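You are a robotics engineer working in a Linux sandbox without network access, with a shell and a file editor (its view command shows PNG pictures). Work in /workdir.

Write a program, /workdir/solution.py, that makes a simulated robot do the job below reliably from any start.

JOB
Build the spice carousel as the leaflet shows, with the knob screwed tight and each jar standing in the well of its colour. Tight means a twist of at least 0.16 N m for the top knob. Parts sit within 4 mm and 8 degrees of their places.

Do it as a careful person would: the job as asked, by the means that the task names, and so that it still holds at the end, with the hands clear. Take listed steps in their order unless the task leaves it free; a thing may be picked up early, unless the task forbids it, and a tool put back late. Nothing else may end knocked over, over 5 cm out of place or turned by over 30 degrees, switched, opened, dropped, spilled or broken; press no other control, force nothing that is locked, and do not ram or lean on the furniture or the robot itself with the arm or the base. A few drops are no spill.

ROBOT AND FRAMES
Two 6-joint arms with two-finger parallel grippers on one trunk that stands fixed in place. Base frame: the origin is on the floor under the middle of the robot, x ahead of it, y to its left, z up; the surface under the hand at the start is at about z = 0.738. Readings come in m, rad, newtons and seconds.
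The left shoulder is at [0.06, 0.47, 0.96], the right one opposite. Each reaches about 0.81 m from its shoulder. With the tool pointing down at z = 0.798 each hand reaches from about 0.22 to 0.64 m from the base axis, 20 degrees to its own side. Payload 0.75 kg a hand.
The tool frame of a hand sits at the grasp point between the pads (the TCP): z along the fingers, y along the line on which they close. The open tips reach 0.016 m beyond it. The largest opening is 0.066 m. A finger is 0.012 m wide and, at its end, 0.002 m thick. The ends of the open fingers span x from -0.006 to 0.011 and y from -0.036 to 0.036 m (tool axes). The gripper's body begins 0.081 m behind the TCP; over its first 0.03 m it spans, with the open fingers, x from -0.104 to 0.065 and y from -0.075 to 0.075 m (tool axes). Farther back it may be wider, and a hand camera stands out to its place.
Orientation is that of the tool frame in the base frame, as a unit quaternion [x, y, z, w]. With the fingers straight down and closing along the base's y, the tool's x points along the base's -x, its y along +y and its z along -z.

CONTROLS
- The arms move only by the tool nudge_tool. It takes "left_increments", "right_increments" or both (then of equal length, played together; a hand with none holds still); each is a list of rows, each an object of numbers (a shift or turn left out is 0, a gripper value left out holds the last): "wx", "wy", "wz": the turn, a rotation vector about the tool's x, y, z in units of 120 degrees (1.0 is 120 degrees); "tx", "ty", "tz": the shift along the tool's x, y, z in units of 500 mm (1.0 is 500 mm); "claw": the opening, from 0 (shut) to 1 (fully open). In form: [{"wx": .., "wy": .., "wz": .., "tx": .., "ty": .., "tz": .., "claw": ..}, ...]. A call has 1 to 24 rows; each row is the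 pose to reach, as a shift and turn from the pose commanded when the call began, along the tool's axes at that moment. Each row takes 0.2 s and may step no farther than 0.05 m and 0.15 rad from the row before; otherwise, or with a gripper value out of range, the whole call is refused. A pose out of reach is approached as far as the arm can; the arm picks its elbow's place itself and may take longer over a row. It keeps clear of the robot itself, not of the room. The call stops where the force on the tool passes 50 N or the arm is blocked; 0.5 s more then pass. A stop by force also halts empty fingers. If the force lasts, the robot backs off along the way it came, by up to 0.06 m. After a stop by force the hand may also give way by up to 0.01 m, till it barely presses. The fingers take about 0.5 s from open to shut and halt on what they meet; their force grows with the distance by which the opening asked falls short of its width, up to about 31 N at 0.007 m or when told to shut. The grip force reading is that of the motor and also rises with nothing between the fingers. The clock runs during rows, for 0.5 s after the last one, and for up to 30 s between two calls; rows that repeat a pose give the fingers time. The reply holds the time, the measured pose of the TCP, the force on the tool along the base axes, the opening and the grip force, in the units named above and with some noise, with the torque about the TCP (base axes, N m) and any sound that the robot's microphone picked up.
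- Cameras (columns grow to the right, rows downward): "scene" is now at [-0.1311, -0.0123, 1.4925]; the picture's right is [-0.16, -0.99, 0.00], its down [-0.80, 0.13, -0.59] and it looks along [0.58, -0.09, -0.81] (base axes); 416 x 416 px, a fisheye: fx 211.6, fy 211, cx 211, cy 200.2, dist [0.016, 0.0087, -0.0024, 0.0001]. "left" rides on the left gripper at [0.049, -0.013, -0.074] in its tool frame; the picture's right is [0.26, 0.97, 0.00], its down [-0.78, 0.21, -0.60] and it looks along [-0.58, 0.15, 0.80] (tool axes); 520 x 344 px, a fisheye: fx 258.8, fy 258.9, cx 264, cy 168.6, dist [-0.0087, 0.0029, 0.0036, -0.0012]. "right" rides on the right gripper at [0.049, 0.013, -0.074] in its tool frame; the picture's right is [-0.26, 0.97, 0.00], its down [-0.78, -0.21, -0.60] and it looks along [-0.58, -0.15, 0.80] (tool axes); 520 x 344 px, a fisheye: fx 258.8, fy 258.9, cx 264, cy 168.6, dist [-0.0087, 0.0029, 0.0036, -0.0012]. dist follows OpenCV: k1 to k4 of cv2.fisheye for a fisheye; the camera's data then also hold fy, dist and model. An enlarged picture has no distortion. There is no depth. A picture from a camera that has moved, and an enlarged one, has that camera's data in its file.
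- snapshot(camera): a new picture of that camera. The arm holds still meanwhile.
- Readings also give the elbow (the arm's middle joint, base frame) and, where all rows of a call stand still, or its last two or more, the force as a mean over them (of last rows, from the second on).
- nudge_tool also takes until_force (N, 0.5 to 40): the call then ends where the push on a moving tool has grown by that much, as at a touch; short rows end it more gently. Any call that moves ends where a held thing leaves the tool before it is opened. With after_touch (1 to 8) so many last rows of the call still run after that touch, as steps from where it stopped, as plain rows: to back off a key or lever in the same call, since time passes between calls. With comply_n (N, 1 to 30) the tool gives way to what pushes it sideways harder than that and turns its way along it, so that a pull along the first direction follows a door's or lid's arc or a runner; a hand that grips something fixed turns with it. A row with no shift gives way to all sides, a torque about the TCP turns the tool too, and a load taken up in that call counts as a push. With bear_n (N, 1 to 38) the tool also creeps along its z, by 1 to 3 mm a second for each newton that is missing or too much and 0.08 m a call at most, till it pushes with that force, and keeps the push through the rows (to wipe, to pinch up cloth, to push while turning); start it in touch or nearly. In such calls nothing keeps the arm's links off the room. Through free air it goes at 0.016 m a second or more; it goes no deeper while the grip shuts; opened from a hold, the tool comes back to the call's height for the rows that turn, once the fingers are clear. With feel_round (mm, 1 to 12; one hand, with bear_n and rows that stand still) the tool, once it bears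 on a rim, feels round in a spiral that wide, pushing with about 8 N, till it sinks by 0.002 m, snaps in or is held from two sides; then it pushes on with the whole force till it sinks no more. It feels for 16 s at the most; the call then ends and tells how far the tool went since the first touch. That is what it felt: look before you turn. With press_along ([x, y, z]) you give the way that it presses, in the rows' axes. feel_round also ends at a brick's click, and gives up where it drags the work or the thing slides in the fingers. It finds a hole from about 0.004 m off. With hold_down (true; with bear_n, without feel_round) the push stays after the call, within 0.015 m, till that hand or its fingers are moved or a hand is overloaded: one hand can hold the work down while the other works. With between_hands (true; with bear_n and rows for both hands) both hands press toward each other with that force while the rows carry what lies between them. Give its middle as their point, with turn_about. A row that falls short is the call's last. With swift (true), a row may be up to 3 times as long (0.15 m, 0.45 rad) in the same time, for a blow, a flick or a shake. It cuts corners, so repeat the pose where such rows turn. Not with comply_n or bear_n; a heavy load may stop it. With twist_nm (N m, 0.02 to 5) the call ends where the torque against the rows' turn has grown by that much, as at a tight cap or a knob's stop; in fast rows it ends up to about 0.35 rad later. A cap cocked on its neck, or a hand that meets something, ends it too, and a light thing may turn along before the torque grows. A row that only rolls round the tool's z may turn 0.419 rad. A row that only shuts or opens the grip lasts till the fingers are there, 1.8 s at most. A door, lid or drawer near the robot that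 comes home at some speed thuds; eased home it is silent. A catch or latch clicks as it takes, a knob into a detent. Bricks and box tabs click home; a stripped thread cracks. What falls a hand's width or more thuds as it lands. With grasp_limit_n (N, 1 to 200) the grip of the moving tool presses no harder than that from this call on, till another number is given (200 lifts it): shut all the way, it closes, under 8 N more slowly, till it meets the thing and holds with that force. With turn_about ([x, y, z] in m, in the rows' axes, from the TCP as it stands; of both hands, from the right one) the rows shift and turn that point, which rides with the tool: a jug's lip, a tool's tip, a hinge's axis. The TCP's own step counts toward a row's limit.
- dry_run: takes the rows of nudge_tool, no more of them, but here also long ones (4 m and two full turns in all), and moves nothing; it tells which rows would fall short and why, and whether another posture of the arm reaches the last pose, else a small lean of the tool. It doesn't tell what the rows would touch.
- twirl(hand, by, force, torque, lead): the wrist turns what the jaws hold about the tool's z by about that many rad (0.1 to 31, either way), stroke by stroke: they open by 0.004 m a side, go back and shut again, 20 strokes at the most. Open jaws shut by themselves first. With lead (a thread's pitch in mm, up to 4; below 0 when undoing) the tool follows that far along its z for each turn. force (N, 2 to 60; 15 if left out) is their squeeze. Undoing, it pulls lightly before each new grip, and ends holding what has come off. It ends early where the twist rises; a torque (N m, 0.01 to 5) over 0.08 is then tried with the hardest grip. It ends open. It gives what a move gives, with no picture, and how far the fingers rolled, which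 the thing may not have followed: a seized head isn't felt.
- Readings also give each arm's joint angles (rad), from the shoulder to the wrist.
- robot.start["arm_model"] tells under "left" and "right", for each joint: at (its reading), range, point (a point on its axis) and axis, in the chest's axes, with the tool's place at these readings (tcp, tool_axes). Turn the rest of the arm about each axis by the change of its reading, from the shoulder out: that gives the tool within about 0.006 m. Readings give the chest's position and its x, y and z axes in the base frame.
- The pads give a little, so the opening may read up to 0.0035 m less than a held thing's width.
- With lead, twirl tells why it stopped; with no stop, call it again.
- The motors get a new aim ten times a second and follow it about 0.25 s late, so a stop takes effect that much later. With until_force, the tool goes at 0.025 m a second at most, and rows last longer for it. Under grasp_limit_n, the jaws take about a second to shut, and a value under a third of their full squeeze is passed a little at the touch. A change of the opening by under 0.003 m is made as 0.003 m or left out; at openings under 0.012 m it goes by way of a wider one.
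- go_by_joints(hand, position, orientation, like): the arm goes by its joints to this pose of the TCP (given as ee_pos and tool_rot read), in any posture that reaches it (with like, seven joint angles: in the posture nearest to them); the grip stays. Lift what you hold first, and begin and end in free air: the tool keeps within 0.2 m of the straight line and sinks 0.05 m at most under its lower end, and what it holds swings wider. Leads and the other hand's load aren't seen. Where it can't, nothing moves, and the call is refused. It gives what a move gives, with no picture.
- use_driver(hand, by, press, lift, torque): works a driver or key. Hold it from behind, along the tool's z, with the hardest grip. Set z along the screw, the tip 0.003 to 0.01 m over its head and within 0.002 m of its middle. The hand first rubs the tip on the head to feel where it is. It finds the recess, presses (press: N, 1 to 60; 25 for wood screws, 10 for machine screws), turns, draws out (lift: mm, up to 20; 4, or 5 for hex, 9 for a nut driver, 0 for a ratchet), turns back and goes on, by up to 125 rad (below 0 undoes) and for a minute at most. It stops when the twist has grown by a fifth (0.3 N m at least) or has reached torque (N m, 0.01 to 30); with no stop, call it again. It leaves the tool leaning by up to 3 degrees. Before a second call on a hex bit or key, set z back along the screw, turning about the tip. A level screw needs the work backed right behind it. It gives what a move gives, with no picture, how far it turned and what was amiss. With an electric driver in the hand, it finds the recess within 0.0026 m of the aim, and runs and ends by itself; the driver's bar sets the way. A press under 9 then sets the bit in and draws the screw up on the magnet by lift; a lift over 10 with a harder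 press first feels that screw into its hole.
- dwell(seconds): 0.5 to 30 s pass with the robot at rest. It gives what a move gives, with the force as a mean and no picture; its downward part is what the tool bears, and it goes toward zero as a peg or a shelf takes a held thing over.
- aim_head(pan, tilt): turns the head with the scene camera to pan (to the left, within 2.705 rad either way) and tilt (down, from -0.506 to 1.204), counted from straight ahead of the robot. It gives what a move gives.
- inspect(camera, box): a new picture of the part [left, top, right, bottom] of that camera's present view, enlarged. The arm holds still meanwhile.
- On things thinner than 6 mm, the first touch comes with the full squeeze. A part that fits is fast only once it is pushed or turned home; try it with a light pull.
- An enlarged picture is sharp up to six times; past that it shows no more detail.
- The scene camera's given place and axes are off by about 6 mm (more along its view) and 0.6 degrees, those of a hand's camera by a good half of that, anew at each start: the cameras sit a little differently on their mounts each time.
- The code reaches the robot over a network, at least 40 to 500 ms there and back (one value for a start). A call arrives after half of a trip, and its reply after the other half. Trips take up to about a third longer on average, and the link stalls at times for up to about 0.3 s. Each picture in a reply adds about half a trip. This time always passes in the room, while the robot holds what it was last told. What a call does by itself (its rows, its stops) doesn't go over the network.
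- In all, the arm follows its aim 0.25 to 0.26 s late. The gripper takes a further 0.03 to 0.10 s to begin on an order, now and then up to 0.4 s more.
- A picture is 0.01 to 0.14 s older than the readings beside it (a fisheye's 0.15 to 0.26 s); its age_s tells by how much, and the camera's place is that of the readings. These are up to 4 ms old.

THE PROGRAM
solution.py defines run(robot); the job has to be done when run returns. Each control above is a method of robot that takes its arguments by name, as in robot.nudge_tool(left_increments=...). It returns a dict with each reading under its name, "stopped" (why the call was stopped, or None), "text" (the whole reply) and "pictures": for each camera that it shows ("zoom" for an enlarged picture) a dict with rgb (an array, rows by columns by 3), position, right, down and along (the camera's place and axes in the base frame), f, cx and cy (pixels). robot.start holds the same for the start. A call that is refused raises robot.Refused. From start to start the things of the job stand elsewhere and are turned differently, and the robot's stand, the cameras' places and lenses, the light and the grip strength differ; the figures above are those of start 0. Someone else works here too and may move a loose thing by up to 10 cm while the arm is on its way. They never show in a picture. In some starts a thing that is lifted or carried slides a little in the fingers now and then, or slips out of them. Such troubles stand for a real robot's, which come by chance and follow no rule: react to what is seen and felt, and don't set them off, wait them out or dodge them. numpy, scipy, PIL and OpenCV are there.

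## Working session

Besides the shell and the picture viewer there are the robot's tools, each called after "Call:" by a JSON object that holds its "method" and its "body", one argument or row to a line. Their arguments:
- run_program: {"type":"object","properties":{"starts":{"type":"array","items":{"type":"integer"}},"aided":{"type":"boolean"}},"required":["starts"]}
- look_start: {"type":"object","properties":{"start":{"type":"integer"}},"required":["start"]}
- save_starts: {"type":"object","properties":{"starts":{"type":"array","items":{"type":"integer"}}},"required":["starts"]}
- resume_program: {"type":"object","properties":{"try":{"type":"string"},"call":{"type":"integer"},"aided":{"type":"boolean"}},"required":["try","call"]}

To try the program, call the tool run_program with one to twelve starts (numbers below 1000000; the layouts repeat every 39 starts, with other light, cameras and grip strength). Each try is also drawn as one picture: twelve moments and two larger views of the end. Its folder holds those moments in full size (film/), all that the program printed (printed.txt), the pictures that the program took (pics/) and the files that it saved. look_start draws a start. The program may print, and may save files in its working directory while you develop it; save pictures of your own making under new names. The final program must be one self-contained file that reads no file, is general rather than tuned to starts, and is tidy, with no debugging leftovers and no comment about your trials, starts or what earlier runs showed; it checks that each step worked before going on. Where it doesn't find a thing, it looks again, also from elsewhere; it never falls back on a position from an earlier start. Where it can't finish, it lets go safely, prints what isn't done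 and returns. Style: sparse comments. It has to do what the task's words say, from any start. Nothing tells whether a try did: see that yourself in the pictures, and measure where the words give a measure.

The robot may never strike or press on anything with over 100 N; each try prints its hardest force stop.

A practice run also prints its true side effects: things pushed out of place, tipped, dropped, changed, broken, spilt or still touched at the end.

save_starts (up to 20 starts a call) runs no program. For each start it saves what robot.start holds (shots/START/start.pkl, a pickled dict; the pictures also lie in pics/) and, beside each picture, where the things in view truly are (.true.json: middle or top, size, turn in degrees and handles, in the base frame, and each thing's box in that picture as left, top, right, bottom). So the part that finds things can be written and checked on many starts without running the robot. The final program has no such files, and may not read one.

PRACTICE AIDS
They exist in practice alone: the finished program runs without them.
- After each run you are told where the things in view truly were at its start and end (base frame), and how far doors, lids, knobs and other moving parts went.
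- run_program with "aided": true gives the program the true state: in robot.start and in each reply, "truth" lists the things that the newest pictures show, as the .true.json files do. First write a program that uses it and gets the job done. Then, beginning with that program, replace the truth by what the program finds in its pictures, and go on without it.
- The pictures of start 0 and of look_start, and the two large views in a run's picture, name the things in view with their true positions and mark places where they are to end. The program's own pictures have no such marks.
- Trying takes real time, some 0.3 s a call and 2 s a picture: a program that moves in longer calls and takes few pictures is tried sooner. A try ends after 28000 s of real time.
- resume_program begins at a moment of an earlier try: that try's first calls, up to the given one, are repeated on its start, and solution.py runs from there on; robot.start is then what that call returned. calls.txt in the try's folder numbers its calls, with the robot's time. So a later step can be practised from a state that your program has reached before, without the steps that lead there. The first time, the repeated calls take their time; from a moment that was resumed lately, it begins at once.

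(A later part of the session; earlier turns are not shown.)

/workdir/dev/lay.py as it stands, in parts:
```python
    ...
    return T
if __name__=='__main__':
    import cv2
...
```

Call:
{"method": "run_program", "body": {
  "starts": [0]
}}

```text
start 0: the program ran to its end; ended at 5 s after 7 calls; force stops 0; side effects: none; picture: runs/004_start0/film.png
truly, at the start (base frame, m): carousel foot middle [0.467, -0.098, 0.85], turned -1.0 degrees; thrust bearing middle [0.664, -0.144, 0.743], turned -122.0 degrees; wooden column middle [0.458, -0.339, 0.77], turned 70.0 degrees; paprika jar middle [0.287, 0.285, 0.773], turned -64.0 degrees; turmeric jar middle [0.366, -0.416, 0.773], turned -15.0 degrees; oregano jar middle [0.454, 0.275, 0.773], turned 34.0 degrees; cumin jar middle [0.438, -0.263, 0.773], turned 155.0 degrees; ginger jar middle [0.325, -0.12, 0.773], turned 64.0 degrees; large carousel tray middle [0.471, 0.108, 0.756], turned -84.0 degrees; cayenne jar middle [0.518, -0.293, 0.773], turned -88.0 degrees; sumac jar middle [0.59, -0.031, 0.773], turned 81.0 degrees; cloves jar middle [0.299, -0.026, 0.773], turned 138.0 degrees; nutmeg jar middle [0.308, 0.138, 0.773], turned -50.0 degrees; small carousel tray middle [0.536, -0.483, 0.778], turned 25.0 degrees; top knob middle [0.318, -0.233, 0.749], turned 163.0 degrees
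truly, at the end (base frame, m): carousel foot middle [0.467, -0.098, 0.85], turned -1.0 degrees; thrust bearing middle [0.664, -0.144, 0.743], turned -122.0 degrees; wooden column middle [0.458, -0.339, 0.77], turned 70.0 degrees; paprika jar middle [0.287, 0.285, 0.773], turned -64.0 degrees; turmeric jar middle [0.366, -0.416, 0.773], turned -15.0 degrees; oregano jar middle [0.454, 0.275, 0.773], turned 34.0 degrees; cumin jar middle [0.438, -0.263, 0.773], turned 155.0 degrees; ginger jar middle [0.325, -0.12, 0.773], turned 64.0 degrees; large carousel tray middle [0.471, 0.108, 0.756], turned -84.0 degrees; cayenne jar middle [0.518, -0.293, 0.773], turned -88.0 degrees; sumac jar middle [0.59, -0.031, 0.773], turned 81.0 degrees; cloves jar middle [0.299, -0.026, 0.773], turned 138.0 degrees; nutmeg jar middle [0.308, 0.138, 0.773], turned -50.0 degrees; small carousel tray middle [0.536, -0.483, 0.778], turned 25.0 degrees; top knob middle [0.318, -0.233, 0.749], turned 163.0 degrees

left_ee_pos: [0.3941, 0.1364, 0.9585]
left_tool_rot: [0.002, 1.0, 0.006, -0.004]
left_wrist_force: [-4.3, 4.0, -1.9]
left_torque: [-0.2, -0.14, 0.01]
left_width: 0.066
left_gripper_force: 0.1
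left_joint angles: [0.785, 0.431, 0.0, 1.306, -0.002, 1.421, 0.782]
left_elbow: [0.1871, 0.343, 1.2079]
right_ee_pos: [0.3122, -0.1641, 1.0408]
right_tool_rot: [-0.002, 1.0, -0.005, -0.005]
right_wrist_force: [-0.2, 0.1, 0.6]
right_torque: [0.04, -0.05, 0.01]
right_width: 0.066
right_gripper_force: 0.1
right_joint angles: [0.88, 0.136, 0.0, 1.463, 0.002, 1.557, 0.876]
right_elbow: [0.1239, -0.3932, 1.249]
chest position: [-0.0001, -0.0, 0.9599]
chest axes: [[1.0, 0.0, 0.0], [0.0, 1.0, 0.0], [0.0, 0.0, 1.0]]
head pan, tilt: [0.0, 0.801]
clock: 3.2
left_ee_pos: [0.3967, 0.3751, 0.9887]
left_tool_rot: [0.0, 1.0, 0.003, -0.007]
left_wrist_force: [8.4, -2.1, -0.7]
left_torque: [-0.06, -0.25, 0.01]
left_width: 0.066
left_gripper_force: 0.1
left_joint angles: [0.276, 0.007, 0.0, 1.805, 0.0, 1.347, 0.274]
left_elbow: [0.119, 0.453, 1.26]
right_ee_pos: [0.3138, -0.4041, 1.0714]
right_tool_rot: [-0.001, 1.0, -0.001, -0.006]
right_wrist_force: [6.5, 0.6, 1.3]
right_torque: [-0.03, -0.24, -0.01]
right_width: 0.066
right_gripper_force: 0.2
right_joint angles: [0.251, -0.312, 0.0, 1.859, 0.002, 1.607, 0.248]
right_elbow: [0.0262, -0.4789, 1.264]
left joints allow a turn about the tool's z of: [3.316, -2.793]
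right joints allow a turn about the tool's z of: [2.793, -3.316]
chest position: [-0.0001, -0.0, 0.9599]
chest axes: [[1.0, 0.0, 0.0], [0.0, 1.0, 0.0], [0.0, 0.0, 1.0]]
head pan, tilt: [0.0, 0.801]
dict_keys([])
taken
{'position': array([-0.1223, -0.    ,  1.5035]), 'right': array([-4.e-04, -1.e+00,  0.e+00]), 'down': array([-7.180e-01,  3.000e-04, -6.961e-01]), 'along': array([ 6.961e-01, -3.000e-04, -7.180e-01]), 'f': 617.2, 'cx': 194.2, 'cy': 338.3, 'age_s': 0.2, 'rgb': (416, 416, 3)}
{'position': array([-0.1223, -0.    ,  1.5035]), 'right': array([-4.e-04, -1.e+00,  0.e+00]), 'down': array([-7.180e-01,  3.000e-04, -6.961e-01]), 'along': array([ 6.961e-01, -3.000e-04, -7.180e-01]), 'f': 323.7, 'cx': 198.9, 'cy': 188.2, 'age_s': 0.195, 'rgb': (416, 416, 3)}
{'position': array([-0.1223, -0.    ,  1.5035]), 'right': array([-4.e-04, -1.e+00,  0.e+00]), 'down': array([-7.180e-01,  3.000e-04, -6.961e-01]), 'along': array([ 6.961e-01, -3.000e-04, -7.180e-01]), 'f': 1203.1, 'cx': 304.2, 'cy': 59.2, 'age_s': 0.187, 'rgb': (416, 416, 3)}
5.48 times; it has an f, cx and cy of its own
```

View /workdir/dev/lay1.png

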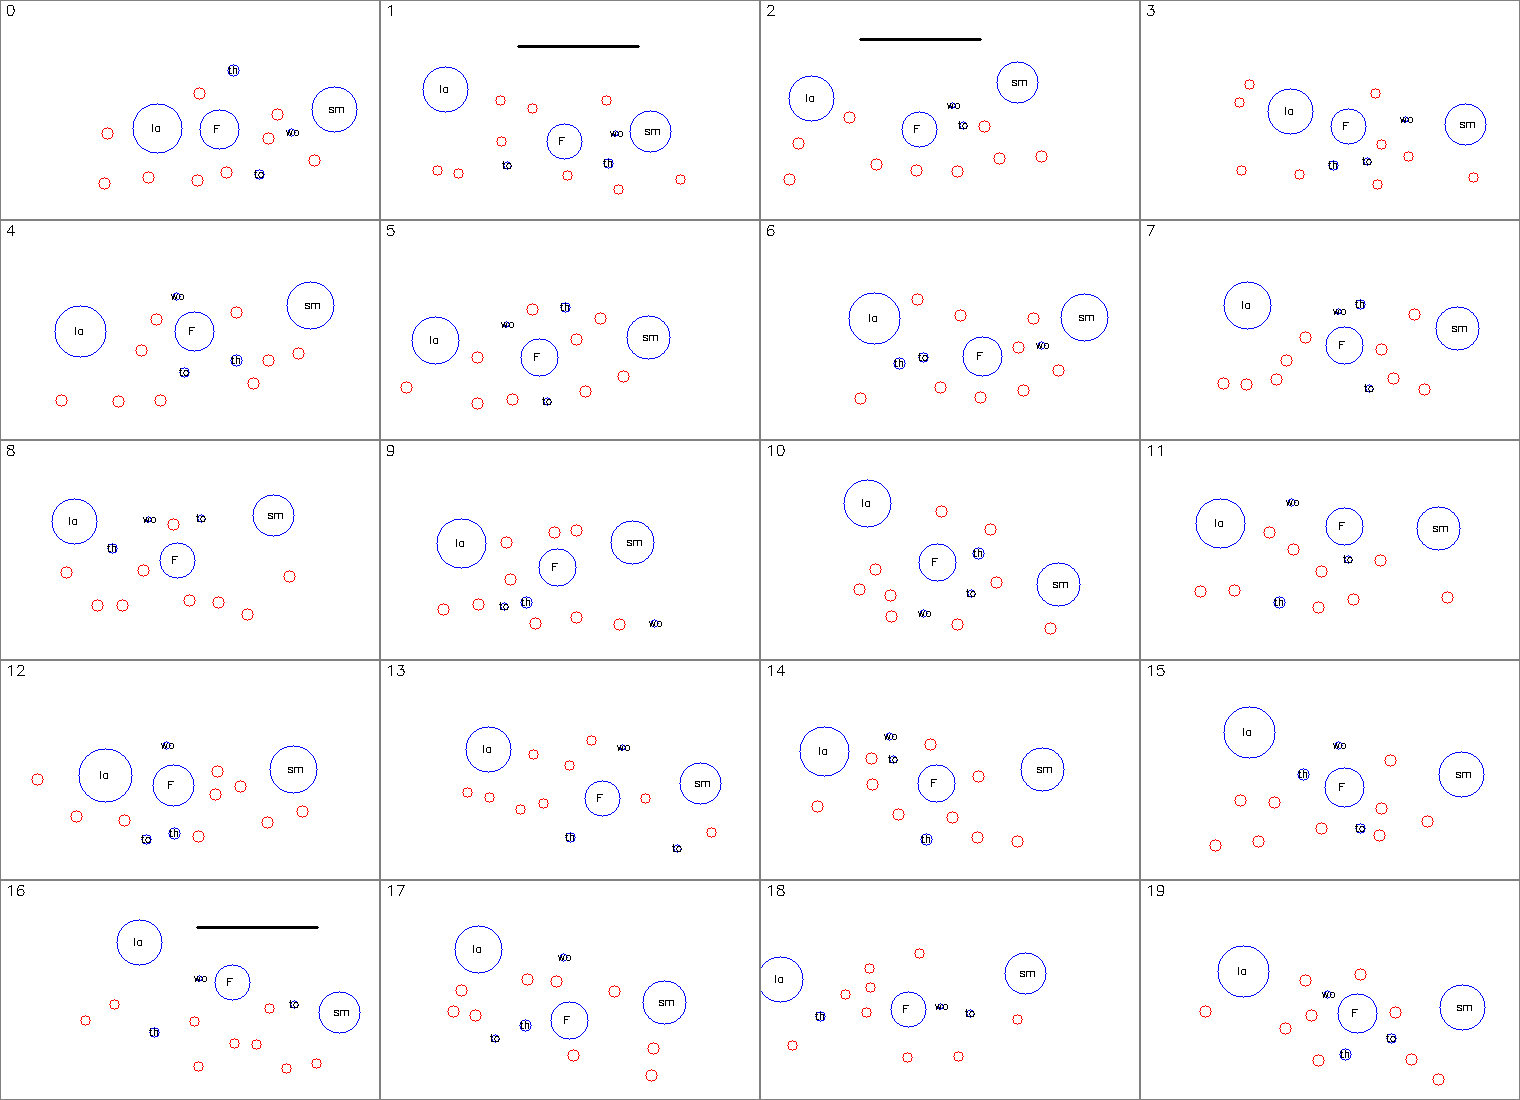

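```bash
cd /workdir; ls runs/004_start0 runs/004_start0/pics runs/004_start0/film; cat runs/004_start0/calls.txt; cat > dev/mont.py <<'E'
import sys,cv2,numpy as np,glob
def mont(files,out,cols=2,scale=1.0,label=True):
    ims=[cv2.imread(f) if isinstance(f,str) else f for f in files]
    ims=[cv2.resize(i,None,fx=scale,fy=scale,interpolation=cv2.INTER_CUBIC if scale>1 else cv2.INTER_AREA) for i in ims]
    h=max(i.shape[0] for i in ims);w=max(i.shape[1] for i in ims)
    rows=(len(ims)+cols-1)//cols
    M=np.zeros((rows*h,cols*w,3),np.uint8)
    for k,i in enumerate(ims):
        if label and isinstance(files[k],str): cv2.putText(i,files[k].split('/')[-1][:-4],(3,14),0,.5,(0,255,255),1)
        M[k//cols*h:k//cols*h+i.shape[0],k%cols*w:k%cols*w+i.shape[1]]=i
    cv2.imwrite(out,M)
if __name__=='__main__':
    mont(sys.argv[4:],sys.argv[1],int(sys.argv[2]),float(sys.argv[3]))
E
python3 dev/mont.py dev/m.png 2 1.6 runs/004_start0/pics/*zoom*.png
```

```text
runs/004_start0:
calls.txt
film
film.png
pics
printed.txt
solution.py

runs/004_start0/film:
00_0s.png
01_0s.png
02_0s.png
03_3s.png
04_3s.png
05_3s.png
06_3s.png
07_3s.png
08_3s.png
09_5s.png
10_5s.png
11_5s.png

runs/004_start0/pics:
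000_left.json
000_left.png
000_right.json
000_right.png
000_scene.json
000_scene.png
003_scene.json
003_scene.png
004_zoom.json
004_zoom.png
005_zoom.json
005_zoom.png
006_zoom.json
006_zoom.png
007_zoom.json
007_zoom.png
1 1.2 s aim_head
2 3.2 s nudge_tool
3 3.5 s snapshot
4 3.9 s inspect
5 4.2 s inspect
6 4.6 s inspect
7 5.0 s inspect
```

View /workdir/dev/m.png

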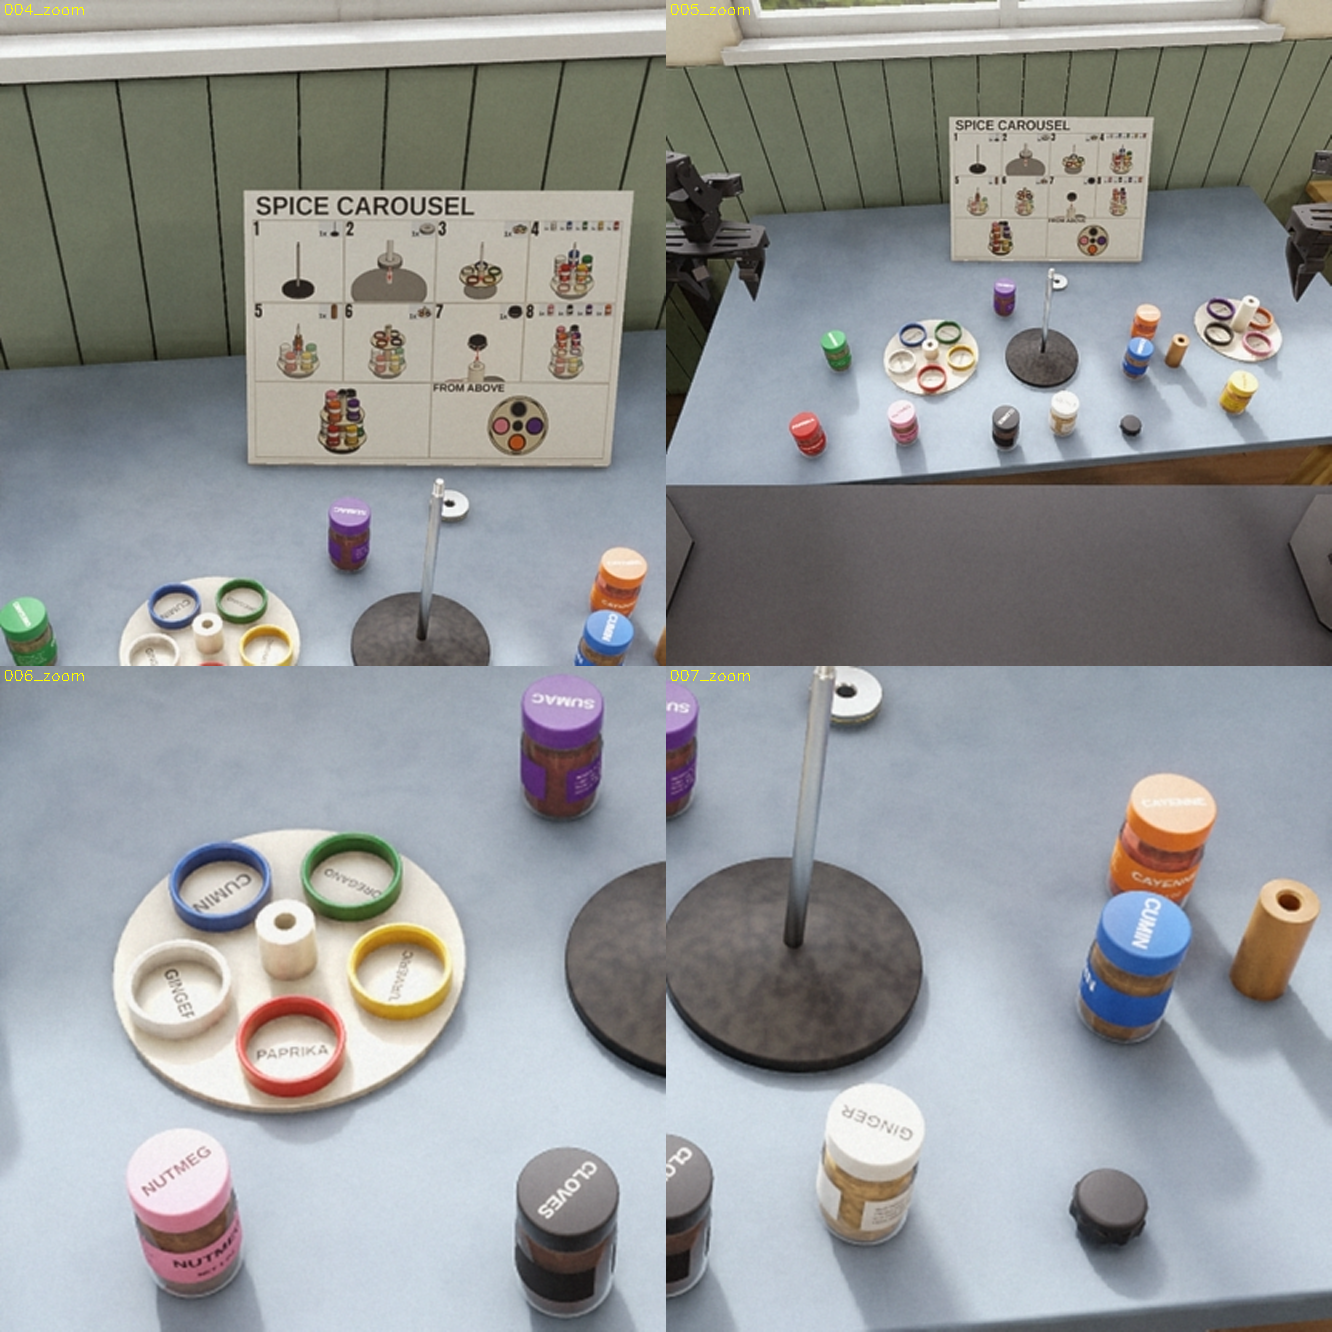

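View /workdir/runs/004_start0/film.png

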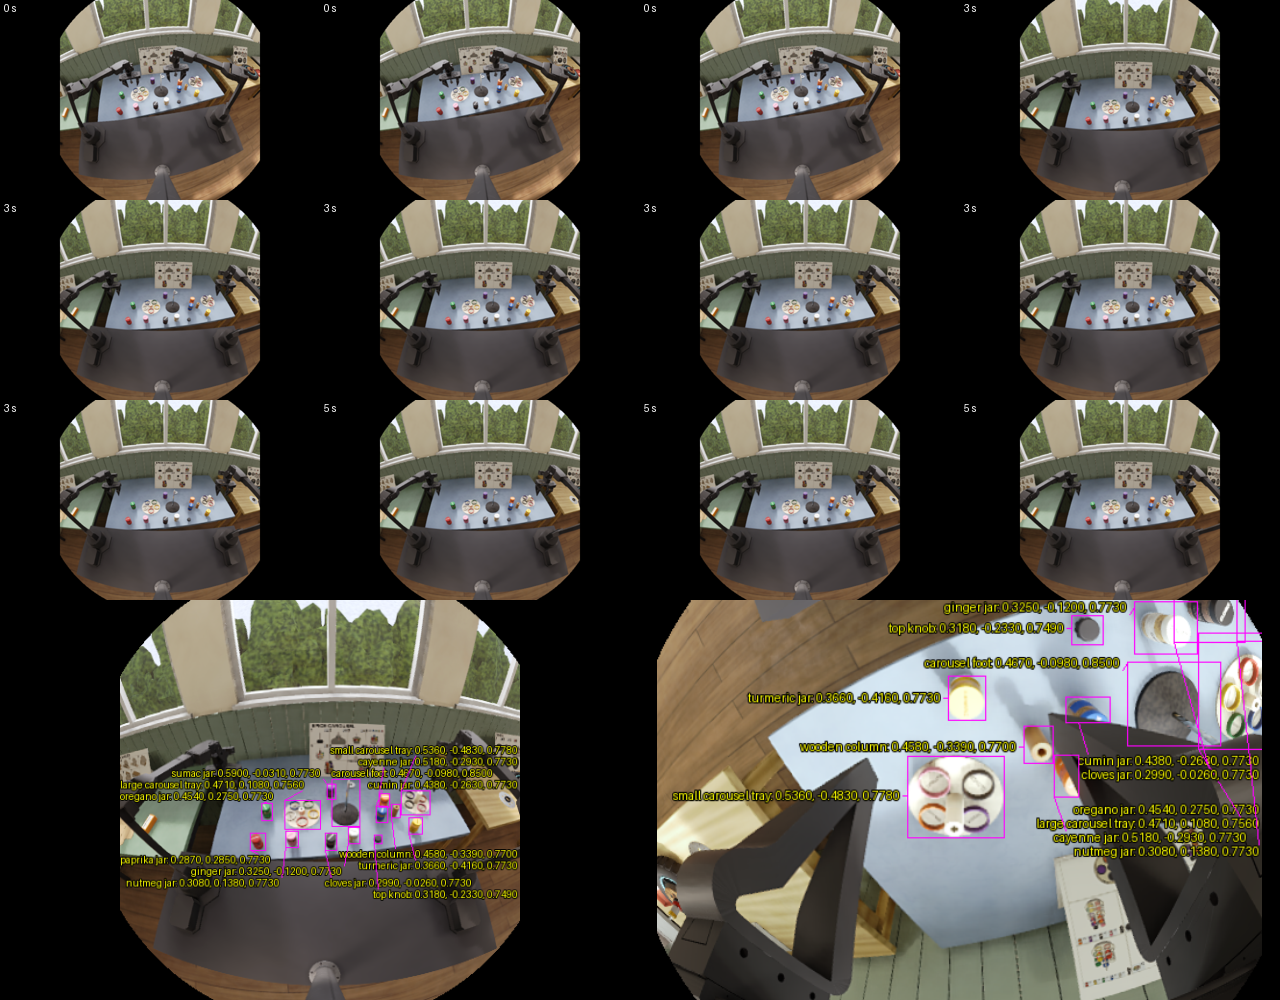

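```bash
cd /workdir; cat > solution.py <<'E'
import numpy as np
def proj(c,P):
    d=np.array(P)-c['position']; x,y,z=d@c['right'],d@c['down'],d@c['along']
    r=np.hypot(x,y); t=np.arctan2(r,z); k=c['dist']; td=t*(1+k[0]*t**2+k[1]*t**4+k[2]*t**6+k[3]*t**8)
    return c['cx']+c['f']*td*x/r, c['cy']+c['fy']*td*y/r
def run(robot):
    r=robot.aim_head(pan=0.0,tilt=0.8)
    L=robot.start['left_ee_pos'];R=robot.start['right_ee_pos']
    n=16
    rows=[{"tz":-2*(1.1-L[2])*i/n,"ty":2*(0.6-L[1])*i/n,"tx":-2*(0.33-L[0])*i/n} for i in range(1,n+1)]
    rows2=[{"tz":-2*(1.1-R[2])*i/n,"ty":2*(-0.6-R[1])*i/n,"tx":-2*(0.33-R[0])*i/n} for i in range(1,n+1)]
    r=robot.nudge_tool(left_increments=rows,right_increments=rows2)
    print(r['text'])
    r=robot.snapshot(camera='scene')
    c=r['pictures']['scene']
    print(r.keys())
    print(r['truth'])
    T={t['name']:t for t in (r['truth']['things'] if isinstance(r['truth'],dict) else r['truth'])}
    def z(P,h):
        u,v=proj(c,P); r=robot.inspect(camera='scene',box=[int(u-h),int(v-h),int(u-h)+2*h,int(v-h)+2*h]); print(r['text'])
        return r
    r=z([0.8,-0.08,0.87],60)
    print(r['truth'])
    T2={t['name']:t for t in (r['truth']['things'] if isinstance(r['truth'],dict) else r['truth'])}
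    P=np.array(T2['leaflet']['centre']) if 'leaflet' in T2 else np.array([0.82,-0.14,0.87])
    z(P+[0,.1,0.03],22);z(P+[0,-.1,0.03],22)
    z(np.array(T['carousel foot']['centre'])+[0,0,.09],15)
    z(T['small carousel tray']['centre'],20)
    z(T['thrust bearing']['centre'],12)
    z(T['top knob']['centre'],12)
E
```

```text
(no output)
```

Call:
{"method": "run_program", "body": {
  "starts": [0,1],
  "aided": true
}}

```text
start 0: the program ran to its end; ended at 9 s after 10 calls; force stops 0; side effects: none; picture: runs/005_start0/film.png
truly, at the start (base frame, m): carousel foot middle [0.467, -0.098, 0.85], turned -1.0 degrees; thrust bearing middle [0.664, -0.144, 0.743], turned -122.0 degrees; wooden column middle [0.458, -0.339, 0.77], turned 70.0 degrees; paprika jar middle [0.287, 0.285, 0.773], turned -64.0 degrees; turmeric jar middle [0.366, -0.416, 0.773], turned -15.0 degrees; oregano jar middle [0.454, 0.275, 0.773], turned 34.0 degrees; cumin jar middle [0.438, -0.263, 0.773], turned 155.0 degrees; ginger jar middle [0.325, -0.12, 0.773], turned 64.0 degrees; large carousel tray middle [0.471, 0.108, 0.756], turned -84.0 degrees; cayenne jar middle [0.518, -0.293, 0.773], turned -88.0 degrees; sumac jar middle [0.59, -0.031, 0.773], turned 81.0 degrees; cloves jar middle [0.299, -0.026, 0.773], turned 138.0 degrees; nutmeg jar middle [0.308, 0.138, 0.773], turned -50.0 degrees; small carousel tray middle [0.536, -0.483, 0.778], turned 25.0 degrees; top knob middle [0.318, -0.233, 0.749], turned 163.0 degrees
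truly, at the end (base frame, m): carousel foot middle [0.467, -0.098, 0.85], turned -1.0 degrees; wooden column middle [0.458, -0.339, 0.77], turned 70.0 degrees; paprika jar middle [0.287, 0.285, 0.773], turned -64.0 degrees; turmeric jar middle [0.366, -0.416, 0.773], turned -15.0 degrees; oregano jar middle [0.454, 0.275, 0.773], turned 34.0 degrees; cumin jar middle [0.438, -0.263, 0.773], turned 155.0 degrees; ginger jar middle [0.325, -0.12, 0.773], turned 64.0 degrees; large carousel tray middle [0.471, 0.108, 0.756], turned -84.0 degrees; cayenne jar middle [0.518, -0.293, 0.773], turned -88.0 degrees; sumac jar middle [0.59, -0.031, 0.773], turned 81.0 degrees; cloves jar middle [0.299, -0.026, 0.773], turned 138.0 degrees; nutmeg jar middle [0.308, 0.138, 0.773], turned -50.0 degrees; small carousel tray middle [0.536, -0.483, 0.778], turned 25.0 degrees; top knob middle [0.318, -0.233, 0.749], turned 163.0 degrees
38, 0.759]}]
3.09 times; it has an f, cx and cy of its own
[{'name': 'carousel foot', 'centre': [0.467, -0.098, 0.85], 'size': [0.135, 0.135, 0.223], 'yaw': -1.0, 'tilt': 0, 'foot_top_z': [0.738, 0.961]}, {'name': 'thrust bearing', 'centre': [0.664, -0.144, 0.743], 'size': [0.042, 0.042, 0.01], 'yaw': -122.0, 'tilt': 0, 'foot_top_z': [0.738, 0.749]}, {'name': 'wooden column', 'centre': [0.458, -0.339, 0.77], 'size': [0.028, 0.028, 0.064], 'yaw': 70.0, 'tilt': 0, 'foot_top_z': [0.738, 0.802]}, {'name': 'paprika jar', 'centre': [0.287, 0.285, 0.773], 'size': [0.043, 0.043, 0.07], 'yaw': -64.0, 'tilt': 0, 'foot_top_z': [0.738, 0.808]}, {'name': 'turmeric jar', 'centre': [0.366, -0.416, 0.773], 'size': [0.043, 0.043, 0.07], 'yaw': -15.0, 'tilt': 0, 'foot_top_z': [0.738, 0.808]}, {'name': 'oregano jar', 'centre': [0.454, 0.275, 0.773], 'size': [0.043, 0.043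, 0.07], 'yaw': 34.0, 'tilt': 0, 'foot_top_z': [0.738, 0.808]}, {'name': 'cumin jar', 'centre': [0.438, -0.263, 0.773], 'size': [0.043, 0.043, 0.07], 'yaw': 155.0, 'tilt': 0, 'foot_top_z': [0.738, 0.808]}, {'name': 'ginger jar', 'centre': [0.325, -0.12, 0.773], 'size': [0.043, 0.043, 0.07], 'yaw': 64.0, 'tilt': 0, 'foot_top_z': [0.738, 0.808]}, {'name': 'large carousel tray', 'centre': [0.471, 0.108, 0.756], 'size': [0.173, 0.173, 0.035], 'yaw': -84.0, 'tilt': 0, 'foot_top_z': [0.738, 0.773]}, {'name': 'cayenne jar', 'centre': [0.518, -0.293, 0.773], 'size': [0.043, 0.043, 0.07], 'yaw': -88.0, 'tilt': 0, 'foot_top_z': [0.738, 0.808]}, {'name': 'sumac jar', 'centre': [0.59, -0.031, 0.773], 'size': [0.043, 0.043, 0.07], 'yaw': 81.0, 'tilt': 0, 'foot_top_z': [0.738, 0.808]}, {'name': 'cloves jar', 'centre': [0.299, -0.026, 0.773], 'size': [0.043, 0.043, 0.07], 'yaw': 138.0, 'tilt': 0, 'foot_top_z': [0.738, 0.808]}, {'name': 'nutmeg jar', 'centre': [0.308, 0.138, 0.773], 'size': [0.043, 0.043, 0.07], 'yaw': -50.0, 'tilt': 0, 'foot_top_z': [0.738, 0.808]}, {'name': 'small carousel tray', 'centre': [0.536, -0.483, 0.778], 'size': [0.157, 0.157, 0.08], 'yaw': 25.0, 'tilt': 0, 'foot_top_z': [0.738, 0.818]}, {'name': 'top knob', 'centre': [0.318, -0.233, 0.749], 'size': [0.034, 0.034, 0.02], 'yaw': 163.0, 'tilt': 0, 'foot_top_z': [0.738, 0.759]}]
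7.33 times; it has an f, cx and cy of its own
7.33 times; it has an f, cx and cy of its own
7.33 times; it has an f, cx and cy of its own
7.33 times; it has an f, cx and cy of its own
7.33 times; it has an f, cx and cy of its own
7.33 times; it has an f, cx and cy of its own

start 1: the program ran to its end; ended at 6 s after 10 calls; force stops 0; side effects: none; picture: runs/005_start1/film.png
truly, at the start (base frame, m): carousel foot middle [0.429, 0.017, 0.846], turned -89.0 degrees; thrust bearing middle [0.356, -0.128, 0.749], turned -5.0 degrees; wooden column middle [0.454, -0.15, 0.774], turned 131.0 degrees; paprika jar middle [0.427, 0.228, 0.776], turned 166.0 degrees; turmeric jar middle [0.301, -0.367, 0.776], turned 144.0 degrees; oregano jar middle [0.332, 0.442, 0.776], turned -11.0 degrees; cumin jar middle [0.269, -0.161, 0.776], turned 26.0 degrees; ginger jar middle [0.566, -0.121, 0.776], turned 147.0 degrees; large carousel tray middle [0.601, 0.416, 0.76], turned -118.0 degrees; cayenne jar middle [0.315, 0.009, 0.776], turned -104.0 degrees; sumac jar middle [0.538, 0.126, 0.776], turned -13.0 degrees; cloves jar middle [0.564, 0.231, 0.776], turned 66.0 degrees; nutmeg jar middle [0.322, 0.373, 0.776], turned -107.0 degrees; small carousel tray middle [0.463, -0.267, 0.781], turned 83.0 degrees; top knob middle [0.347, 0.21, 0.754], turned -124.0 degrees; leaflet middle [0.746, -0.028, 0.877], turned -91.0 degrees
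truly, at the end (base frame, m): carousel foot middle [0.429, 0.017, 0.846], turned -89.0 degrees; thrust bearing middle [0.356, -0.128, 0.749], turned -5.0 degrees; wooden column middle [0.454, -0.15, 0.774], turned 131.0 degrees; paprika jar middle [0.427, 0.228, 0.776], turned 166.0 degrees; turmeric jar middle [0.301, -0.367, 0.776], turned 144.0 degrees; oregano jar middle [0.332, 0.442, 0.776], turned -11.0 degrees; cumin jar middle [0.269, -0.161, 0.776], turned 26.0 degrees; ginger jar middle [0.566, -0.121, 0.776], turned 147.0 degrees; large carousel tray middle [0.601, 0.416, 0.76], turned -118.0 degrees; cayenne jar middle [0.315, 0.009, 0.776], turned -104.0 degrees; sumac jar middle [0.538, 0.126, 0.776], turned -13.0 degrees; cloves jar middle [0.564, 0.231, 0.776], turned 66.0 degrees; nutmeg jar middle [0.322, 0.373, 0.776], turned -107.0 degrees; small carousel tray middle [0.463, -0.267, 0.781], turned 83.0 degrees; top knob middle [0.347, 0.21, 0.754], turned -124.0 degrees
3.09 times; it has an f, cx and cy of its own
[{'name': 'carousel foot', 'centre': [0.429, 0.017, 0.846], 'size': [0.124, 0.124, 0.203], 'yaw': -89.0, 'tilt': 0, 'foot_top_z': [0.744, 0.948]}, {'name': 'thrust bearing', 'centre': [0.356, -0.128, 0.749], 'size': [0.038, 0.038, 0.009], 'yaw': -5.0, 'tilt': 0, 'foot_top_z': [0.744, 0.754]}, {'name': 'wooden column', 'centre': [0.454, -0.15, 0.774], 'size': [0.025, 0.025, 0.058], 'yaw': 131.0, 'tilt': 0, 'foot_top_z': [0.744, 0.803]}, {'name': 'paprika jar', 'centre': [0.427, 0.228, 0.776], 'size': [0.039, 0.039, 0.064], 'yaw': 166.0, 'tilt': 0, 'foot_top_z': [0.744, 0.808]}, {'name': 'turmeric jar', 'centre': [0.301, -0.367, 0.776], 'size': [0.039, 0.039, 0.064], 'yaw': 144.0, 'tilt': 0, 'foot_top_z': [0.744, 0.808]}, {'name': 'oregano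 jar', 'centre': [0.332, 0.442, 0.776], 'size': [0.039, 0.039, 0.064], 'yaw': -11.0, 'tilt': 0, 'foot_top_z': [0.744, 0.808]}, {'name': 'cumin jar', 'centre': [0.269, -0.161, 0.776], 'size': [0.039, 0.039, 0.064], 'yaw': 26.0, 'tilt': 0, 'foot_top_z': [0.744, 0.808]}, {'name': 'ginger jar', 'centre': [0.566, -0.121, 0.776], 'size': [0.039, 0.039, 0.064], 'yaw': 147.0, 'tilt': 0, 'foot_top_z': [0.744, 0.808]}, {'name': 'large carousel tray', 'centre': [0.601, 0.416, 0.76], 'size': [0.158, 0.158, 0.032], 'yaw': -118.0, 'tilt': 0, 'foot_top_z': [0.744, 0.776]}, {'name': 'cayenne jar', 'centre': [0.315, 0.009, 0.776], 'size': [0.039, 0.039, 0.064], 'yaw': -104.0, 'tilt': 0, 'foot_top_z': [0.744, 0.808]}, {'name': 'sumac jar', 'centre': [0.538, 0.126, 0.776], 'size': [0.039, 0.039, 0.064], 'yaw': -13.0, 'tilt': 0, 'foot_top_z': [0.744, 0.808]}, {'name': 'cloves jar', 'centre': [0.564, 0.231, 0.776], 'size': [0.039, 0.039, 0.064], 'yaw': 66.0, 'tilt': 0, 'foot_top_z': [0.744, 0.808]}, {'name': 'nutmeg jar', 'centre': [0.322, 0.373, 0.776], 'size': [0.039, 0.039, 0.064], 'yaw': -107.0, 'tilt': 0, 'foot_top_z': [0.744, 0.808]}, {'name': 'small carousel tray', 'centre': [0.463, -0.267, 0.781], 'size': [0.143, 0.143, 0.073], 'yaw': 83.0, 'tilt': 0, 'foot_top_z': [0.744, 0.817]}, {'name': 'top knob', 'centre': [0.347, 0.21, 0.754], 'size': [0.031, 0.031, 0.019], 'yaw': -124.0, 'tilt': 0, 'foot_top_z': [0.744, 0.763]}]
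7.33 times; it has an f, cx and cy of its own
7.33 times; it has an f, cx and cy of its own
7.33 times; it has an f, cx and cy of its own
7.33 times; it has an f, cx and cy of its own
7.33 times; it has an f, cx and cy of its own
7.33 times; it has an f, cx and cy of its own
```

```bash
cd /workdir; ls runs/005_start0/pics/*zoom*png; python3 dev/mont.py dev/m.png 2 1.7 runs/005_start0/pics/00[56]_zoom.png runs/005_start1/pics/00[45]_zoom.png; python3 dev/mont.py dev/m2.png 4 1.0 runs/005_start[01]/pics/{007,008,009,010}_zoom.png; cat runs/005_start0/pics/007_zoom.json
```

```text
runs/005_start0/pics/005_zoom.png
runs/005_start0/pics/006_zoom.png
runs/005_start0/pics/007_zoom.png
runs/005_start0/pics/008_zoom.png
runs/005_start0/pics/009_zoom.png
runs/005_start0/pics/010_zoom.png
runs/005_start0/pics/011_zoom.png
{"position": [-0.1223, -0.0, 1.5035], "right": [-0.0004, -1.0, 0.0], "down": [-0.718, 0.0003, -0.6961], "along": [0.6961, -0.0003, -0.718], "f": 1551.9, "cx": -140.9, "cy": 581.7, "age_s": 0.216}
```

View /workdir/dev/m.png

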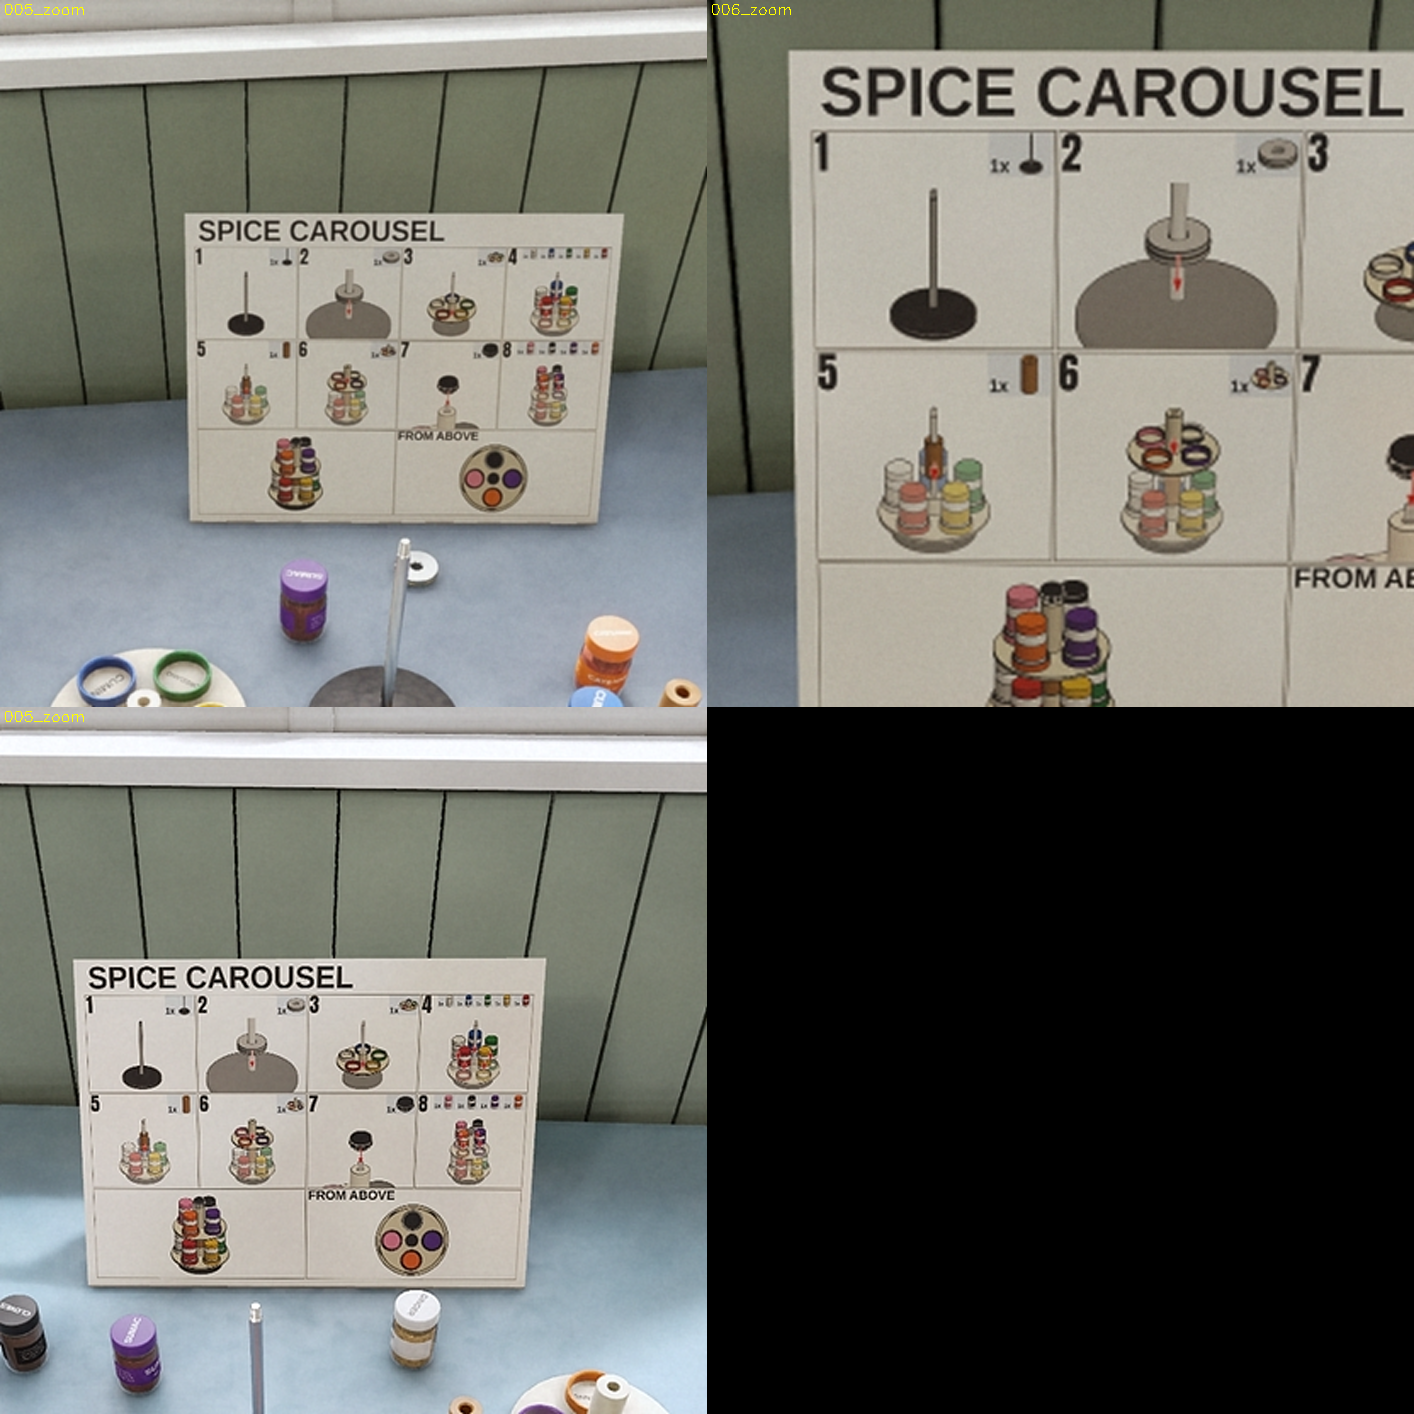

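View /workdir/dev/m2.png

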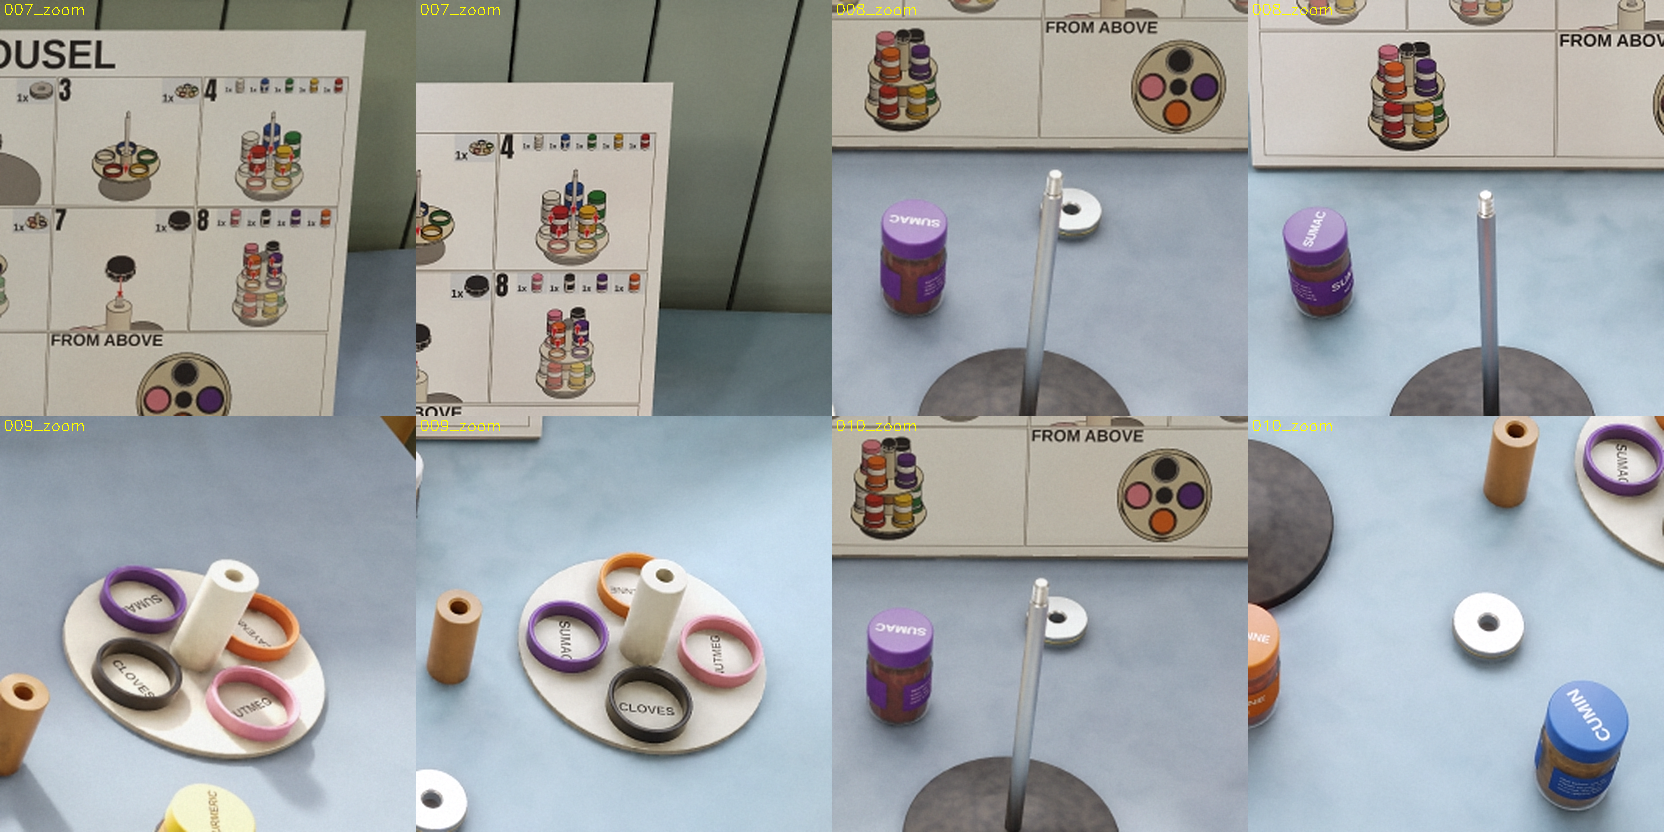

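```bash
cd /workdir; grep -n "dict_keys" -A1 runs/005_start0/printed.txt | cut -c1-900; head -22 runs/005_start1/printed.txt; python3 - <<'E'
import pickle,numpy as np
from scipy.spatial.transform import Rotation as Ro
np.set_printoptions(precision=4,suppress=True,linewidth=200)
for s in range(0,39,4):
    d=pickle.load(open(f'/workdir/shots/{s}/start.pkl','rb'))
    o=[]
    for h in ['left','right']:
        R=Ro.from_quat(d[h+'_tool_rot']).as_matrix();c=d['pictures'][h]
        o+=[np.array(d[h+'_ee_pos']),R.T@(c['position']-d[h+'_ee_pos']),R.T@c['along'],c['f'],c['cx'],c['cy']]
    c=d['pictures']['scene']
    print(s,*o[:6],o[6],c['f'],c['cx'],c['cy'],d['head pan, tilt'])
E
```

```text
23:dict_keys(['stopped', 'text', 'taken', 'truth', 'pictures'])
24-[{'name': 'carousel foot', 'centre': [0.467, -0.098, 0.85], 'size': [0.135, 0.135, 0.223], 'yaw': -1.0, 'tilt': 0, 'foot_top_z': [0.738, 0.961]}, {'name': 'thrust bearing', 'centre': [0.664, -0.144, 0.743], 'size': [0.042, 0.042, 0.01], 'yaw': -122.0, 'tilt': 0, 'foot_top_z': [0.738, 0.749]}, {'name': 'wooden column', 'centre': [0.458, -0.339, 0.77], 'size': [0.028, 0.028, 0.064], 'yaw': 70.0, 'tilt': 0, 'foot_top_z': [0.738, 0.802]}, {'name': 'paprika jar', 'centre': [0.287, 0.285, 0.773], 'size': [0.043, 0.043, 0.07], 'yaw': -64.0, 'tilt': 0, 'foot_top_z': [0.738, 0.808]}, {'name': 'turmeric jar', 'centre': [0.366, -0.416, 0.773], 'size': [0.043, 0.043, 0.07], 'yaw': -15.0, 'tilt': 0, 'foot_top_z': [0.738, 0.808]}, {'name': 'oregano jar', 'centre': [0.454, 0.275, 0.773], 'size': [0.043, 0.043, 0.07], 'yaw': 34.0, 'tilt': 0, 'foot_top_z': [0.738, 0.808]}, {'name': 'cumin jar', 'centr
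clock: 5.1
left_ee_pos: [0.3304, 0.6002, 1.095]
left_tool_rot: [0.0, 1.0, -0.005, -0.013]
left_wrist_force: [0.3, -0.1, -4.8]
left_torque: [0.13, -0.18, -0.01]
left_width: 0.0661
left_gripper_force: 0.1
left_joint angles: [-0.447, -0.173, 0.0, 1.646, -0.002, 1.696, -0.449]
left_elbow: [0.0669, 0.473, 1.2659]
right_ee_pos: [0.3294, -0.5956, 1.1024]
right_tool_rot: [-0.001, 1.0, 0.004, -0.004]
right_wrist_force: [-5.2, 3.2, -4.3]
right_torque: [-0.11, -0.25, 0.0]
right_width: 0.0661
right_gripper_force: 0.0
right_joint angles: [-0.44, -0.19, 0.0, 1.639, 0.003, 1.705, -0.44]
right_elbow: [0.0618, -0.471, 1.266]
left joints allow a turn about the tool's z of: [2.618, -3.491]
right joints allow a turn about the tool's z of: [3.491, -2.618]
chest position: [0.0001, -0.0, 0.96]
chest axes: [[1.0, 0.0, 0.0], [0.0, 1.0, 0.0], [0.0, 0.0, 1.0]]
head pan, tilt: [0.002, 0.799]
0 [0.394  0.1363 0.9585] [ 0.0484 -0.0141 -0.0741] [-0.576   0.1547  0.8027] 258.8 264.0 168.6 [ 0.3122 -0.1641  1.0408] 211.6 211.0 200.2 [-0.161, 0.937]
4 [0.3891 0.1479 0.9537] [ 0.0486 -0.014  -0.0741] [-0.5769  0.1525  0.8024] 258.8 264.0 168.6 [ 0.3294 -0.1256  1.0044] 211.6 211.0 200.2 [-0.106, 0.92]
8 [0.4129 0.3043 0.9898] [ 0.0484 -0.0142 -0.0738] [-0.5771  0.1521  0.8024] 258.8 264.0 168.6 [ 0.3473 -0.0596  1.0232] 211.6 211.0 200.2 [-0.274, 0.986]
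12 [0.3449 0.2347 0.9892] [ 0.0485 -0.0141 -0.074 ] [-0.5756  0.1544  0.8031] 258.8 264.0 168.6 [ 0.3361 -0.1061  1.0269] 211.6 211.0 200.2 [-0.185, 0.592]
16 [0.3472 0.0558 0.9946] [ 0.0485 -0.0139 -0.0741] [-0.5773  0.1534  0.802 ] 258.8 264.0 168.6 [ 0.3857 -0.3492  1.0395] 211.6 211.0 200.2 [0.08, 0.529]
20 [0.3772 0.1772 1.0042] [ 0.0486 -0.0139 -0.074 ] [-0.5775  0.153   0.8019] 258.8 264.0 168.6 [ 0.3638 -0.2033  0.9842] 211.6 211.0 200.2 [-0.106, 0.785]
24 [0.3452 0.0704 1.024 ] [ 0.0484 -0.0141 -0.0744] [-0.5753  0.1536  0.8034] 258.8 264.0 168.6 [ 0.3948 -0.2831  1.0289] 211.6 211.0 200.2 [-0.182, 1.028]
28 [0.375  0.1814 1.001 ] [ 0.0485 -0.0142 -0.074 ] [-0.5757  0.1533  0.8032] 258.8 264.0 168.6 [ 0.313  -0.163   1.0714] 211.6 211.0 200.2 [0.208, 1.033]
32 [0.3604 0.2111 0.9997] [ 0.0484 -0.014  -0.0739] [-0.5763  0.1525  0.8029] 258.8 264.0 168.6 [ 0.2657 -0.1112  1.0686] 211.6 211.0 200.2 [-0.18, 0.675]
36 [0.2653 0.1147 1.0705] [ 0.0487 -0.0137 -0.0739] [-0.5775  0.152   0.8022] 258.8 264.0 168.6 [ 0.3831 -0.1628  0.9782] 211.6 211.0 200.2 [-0.176, 1.087]
```

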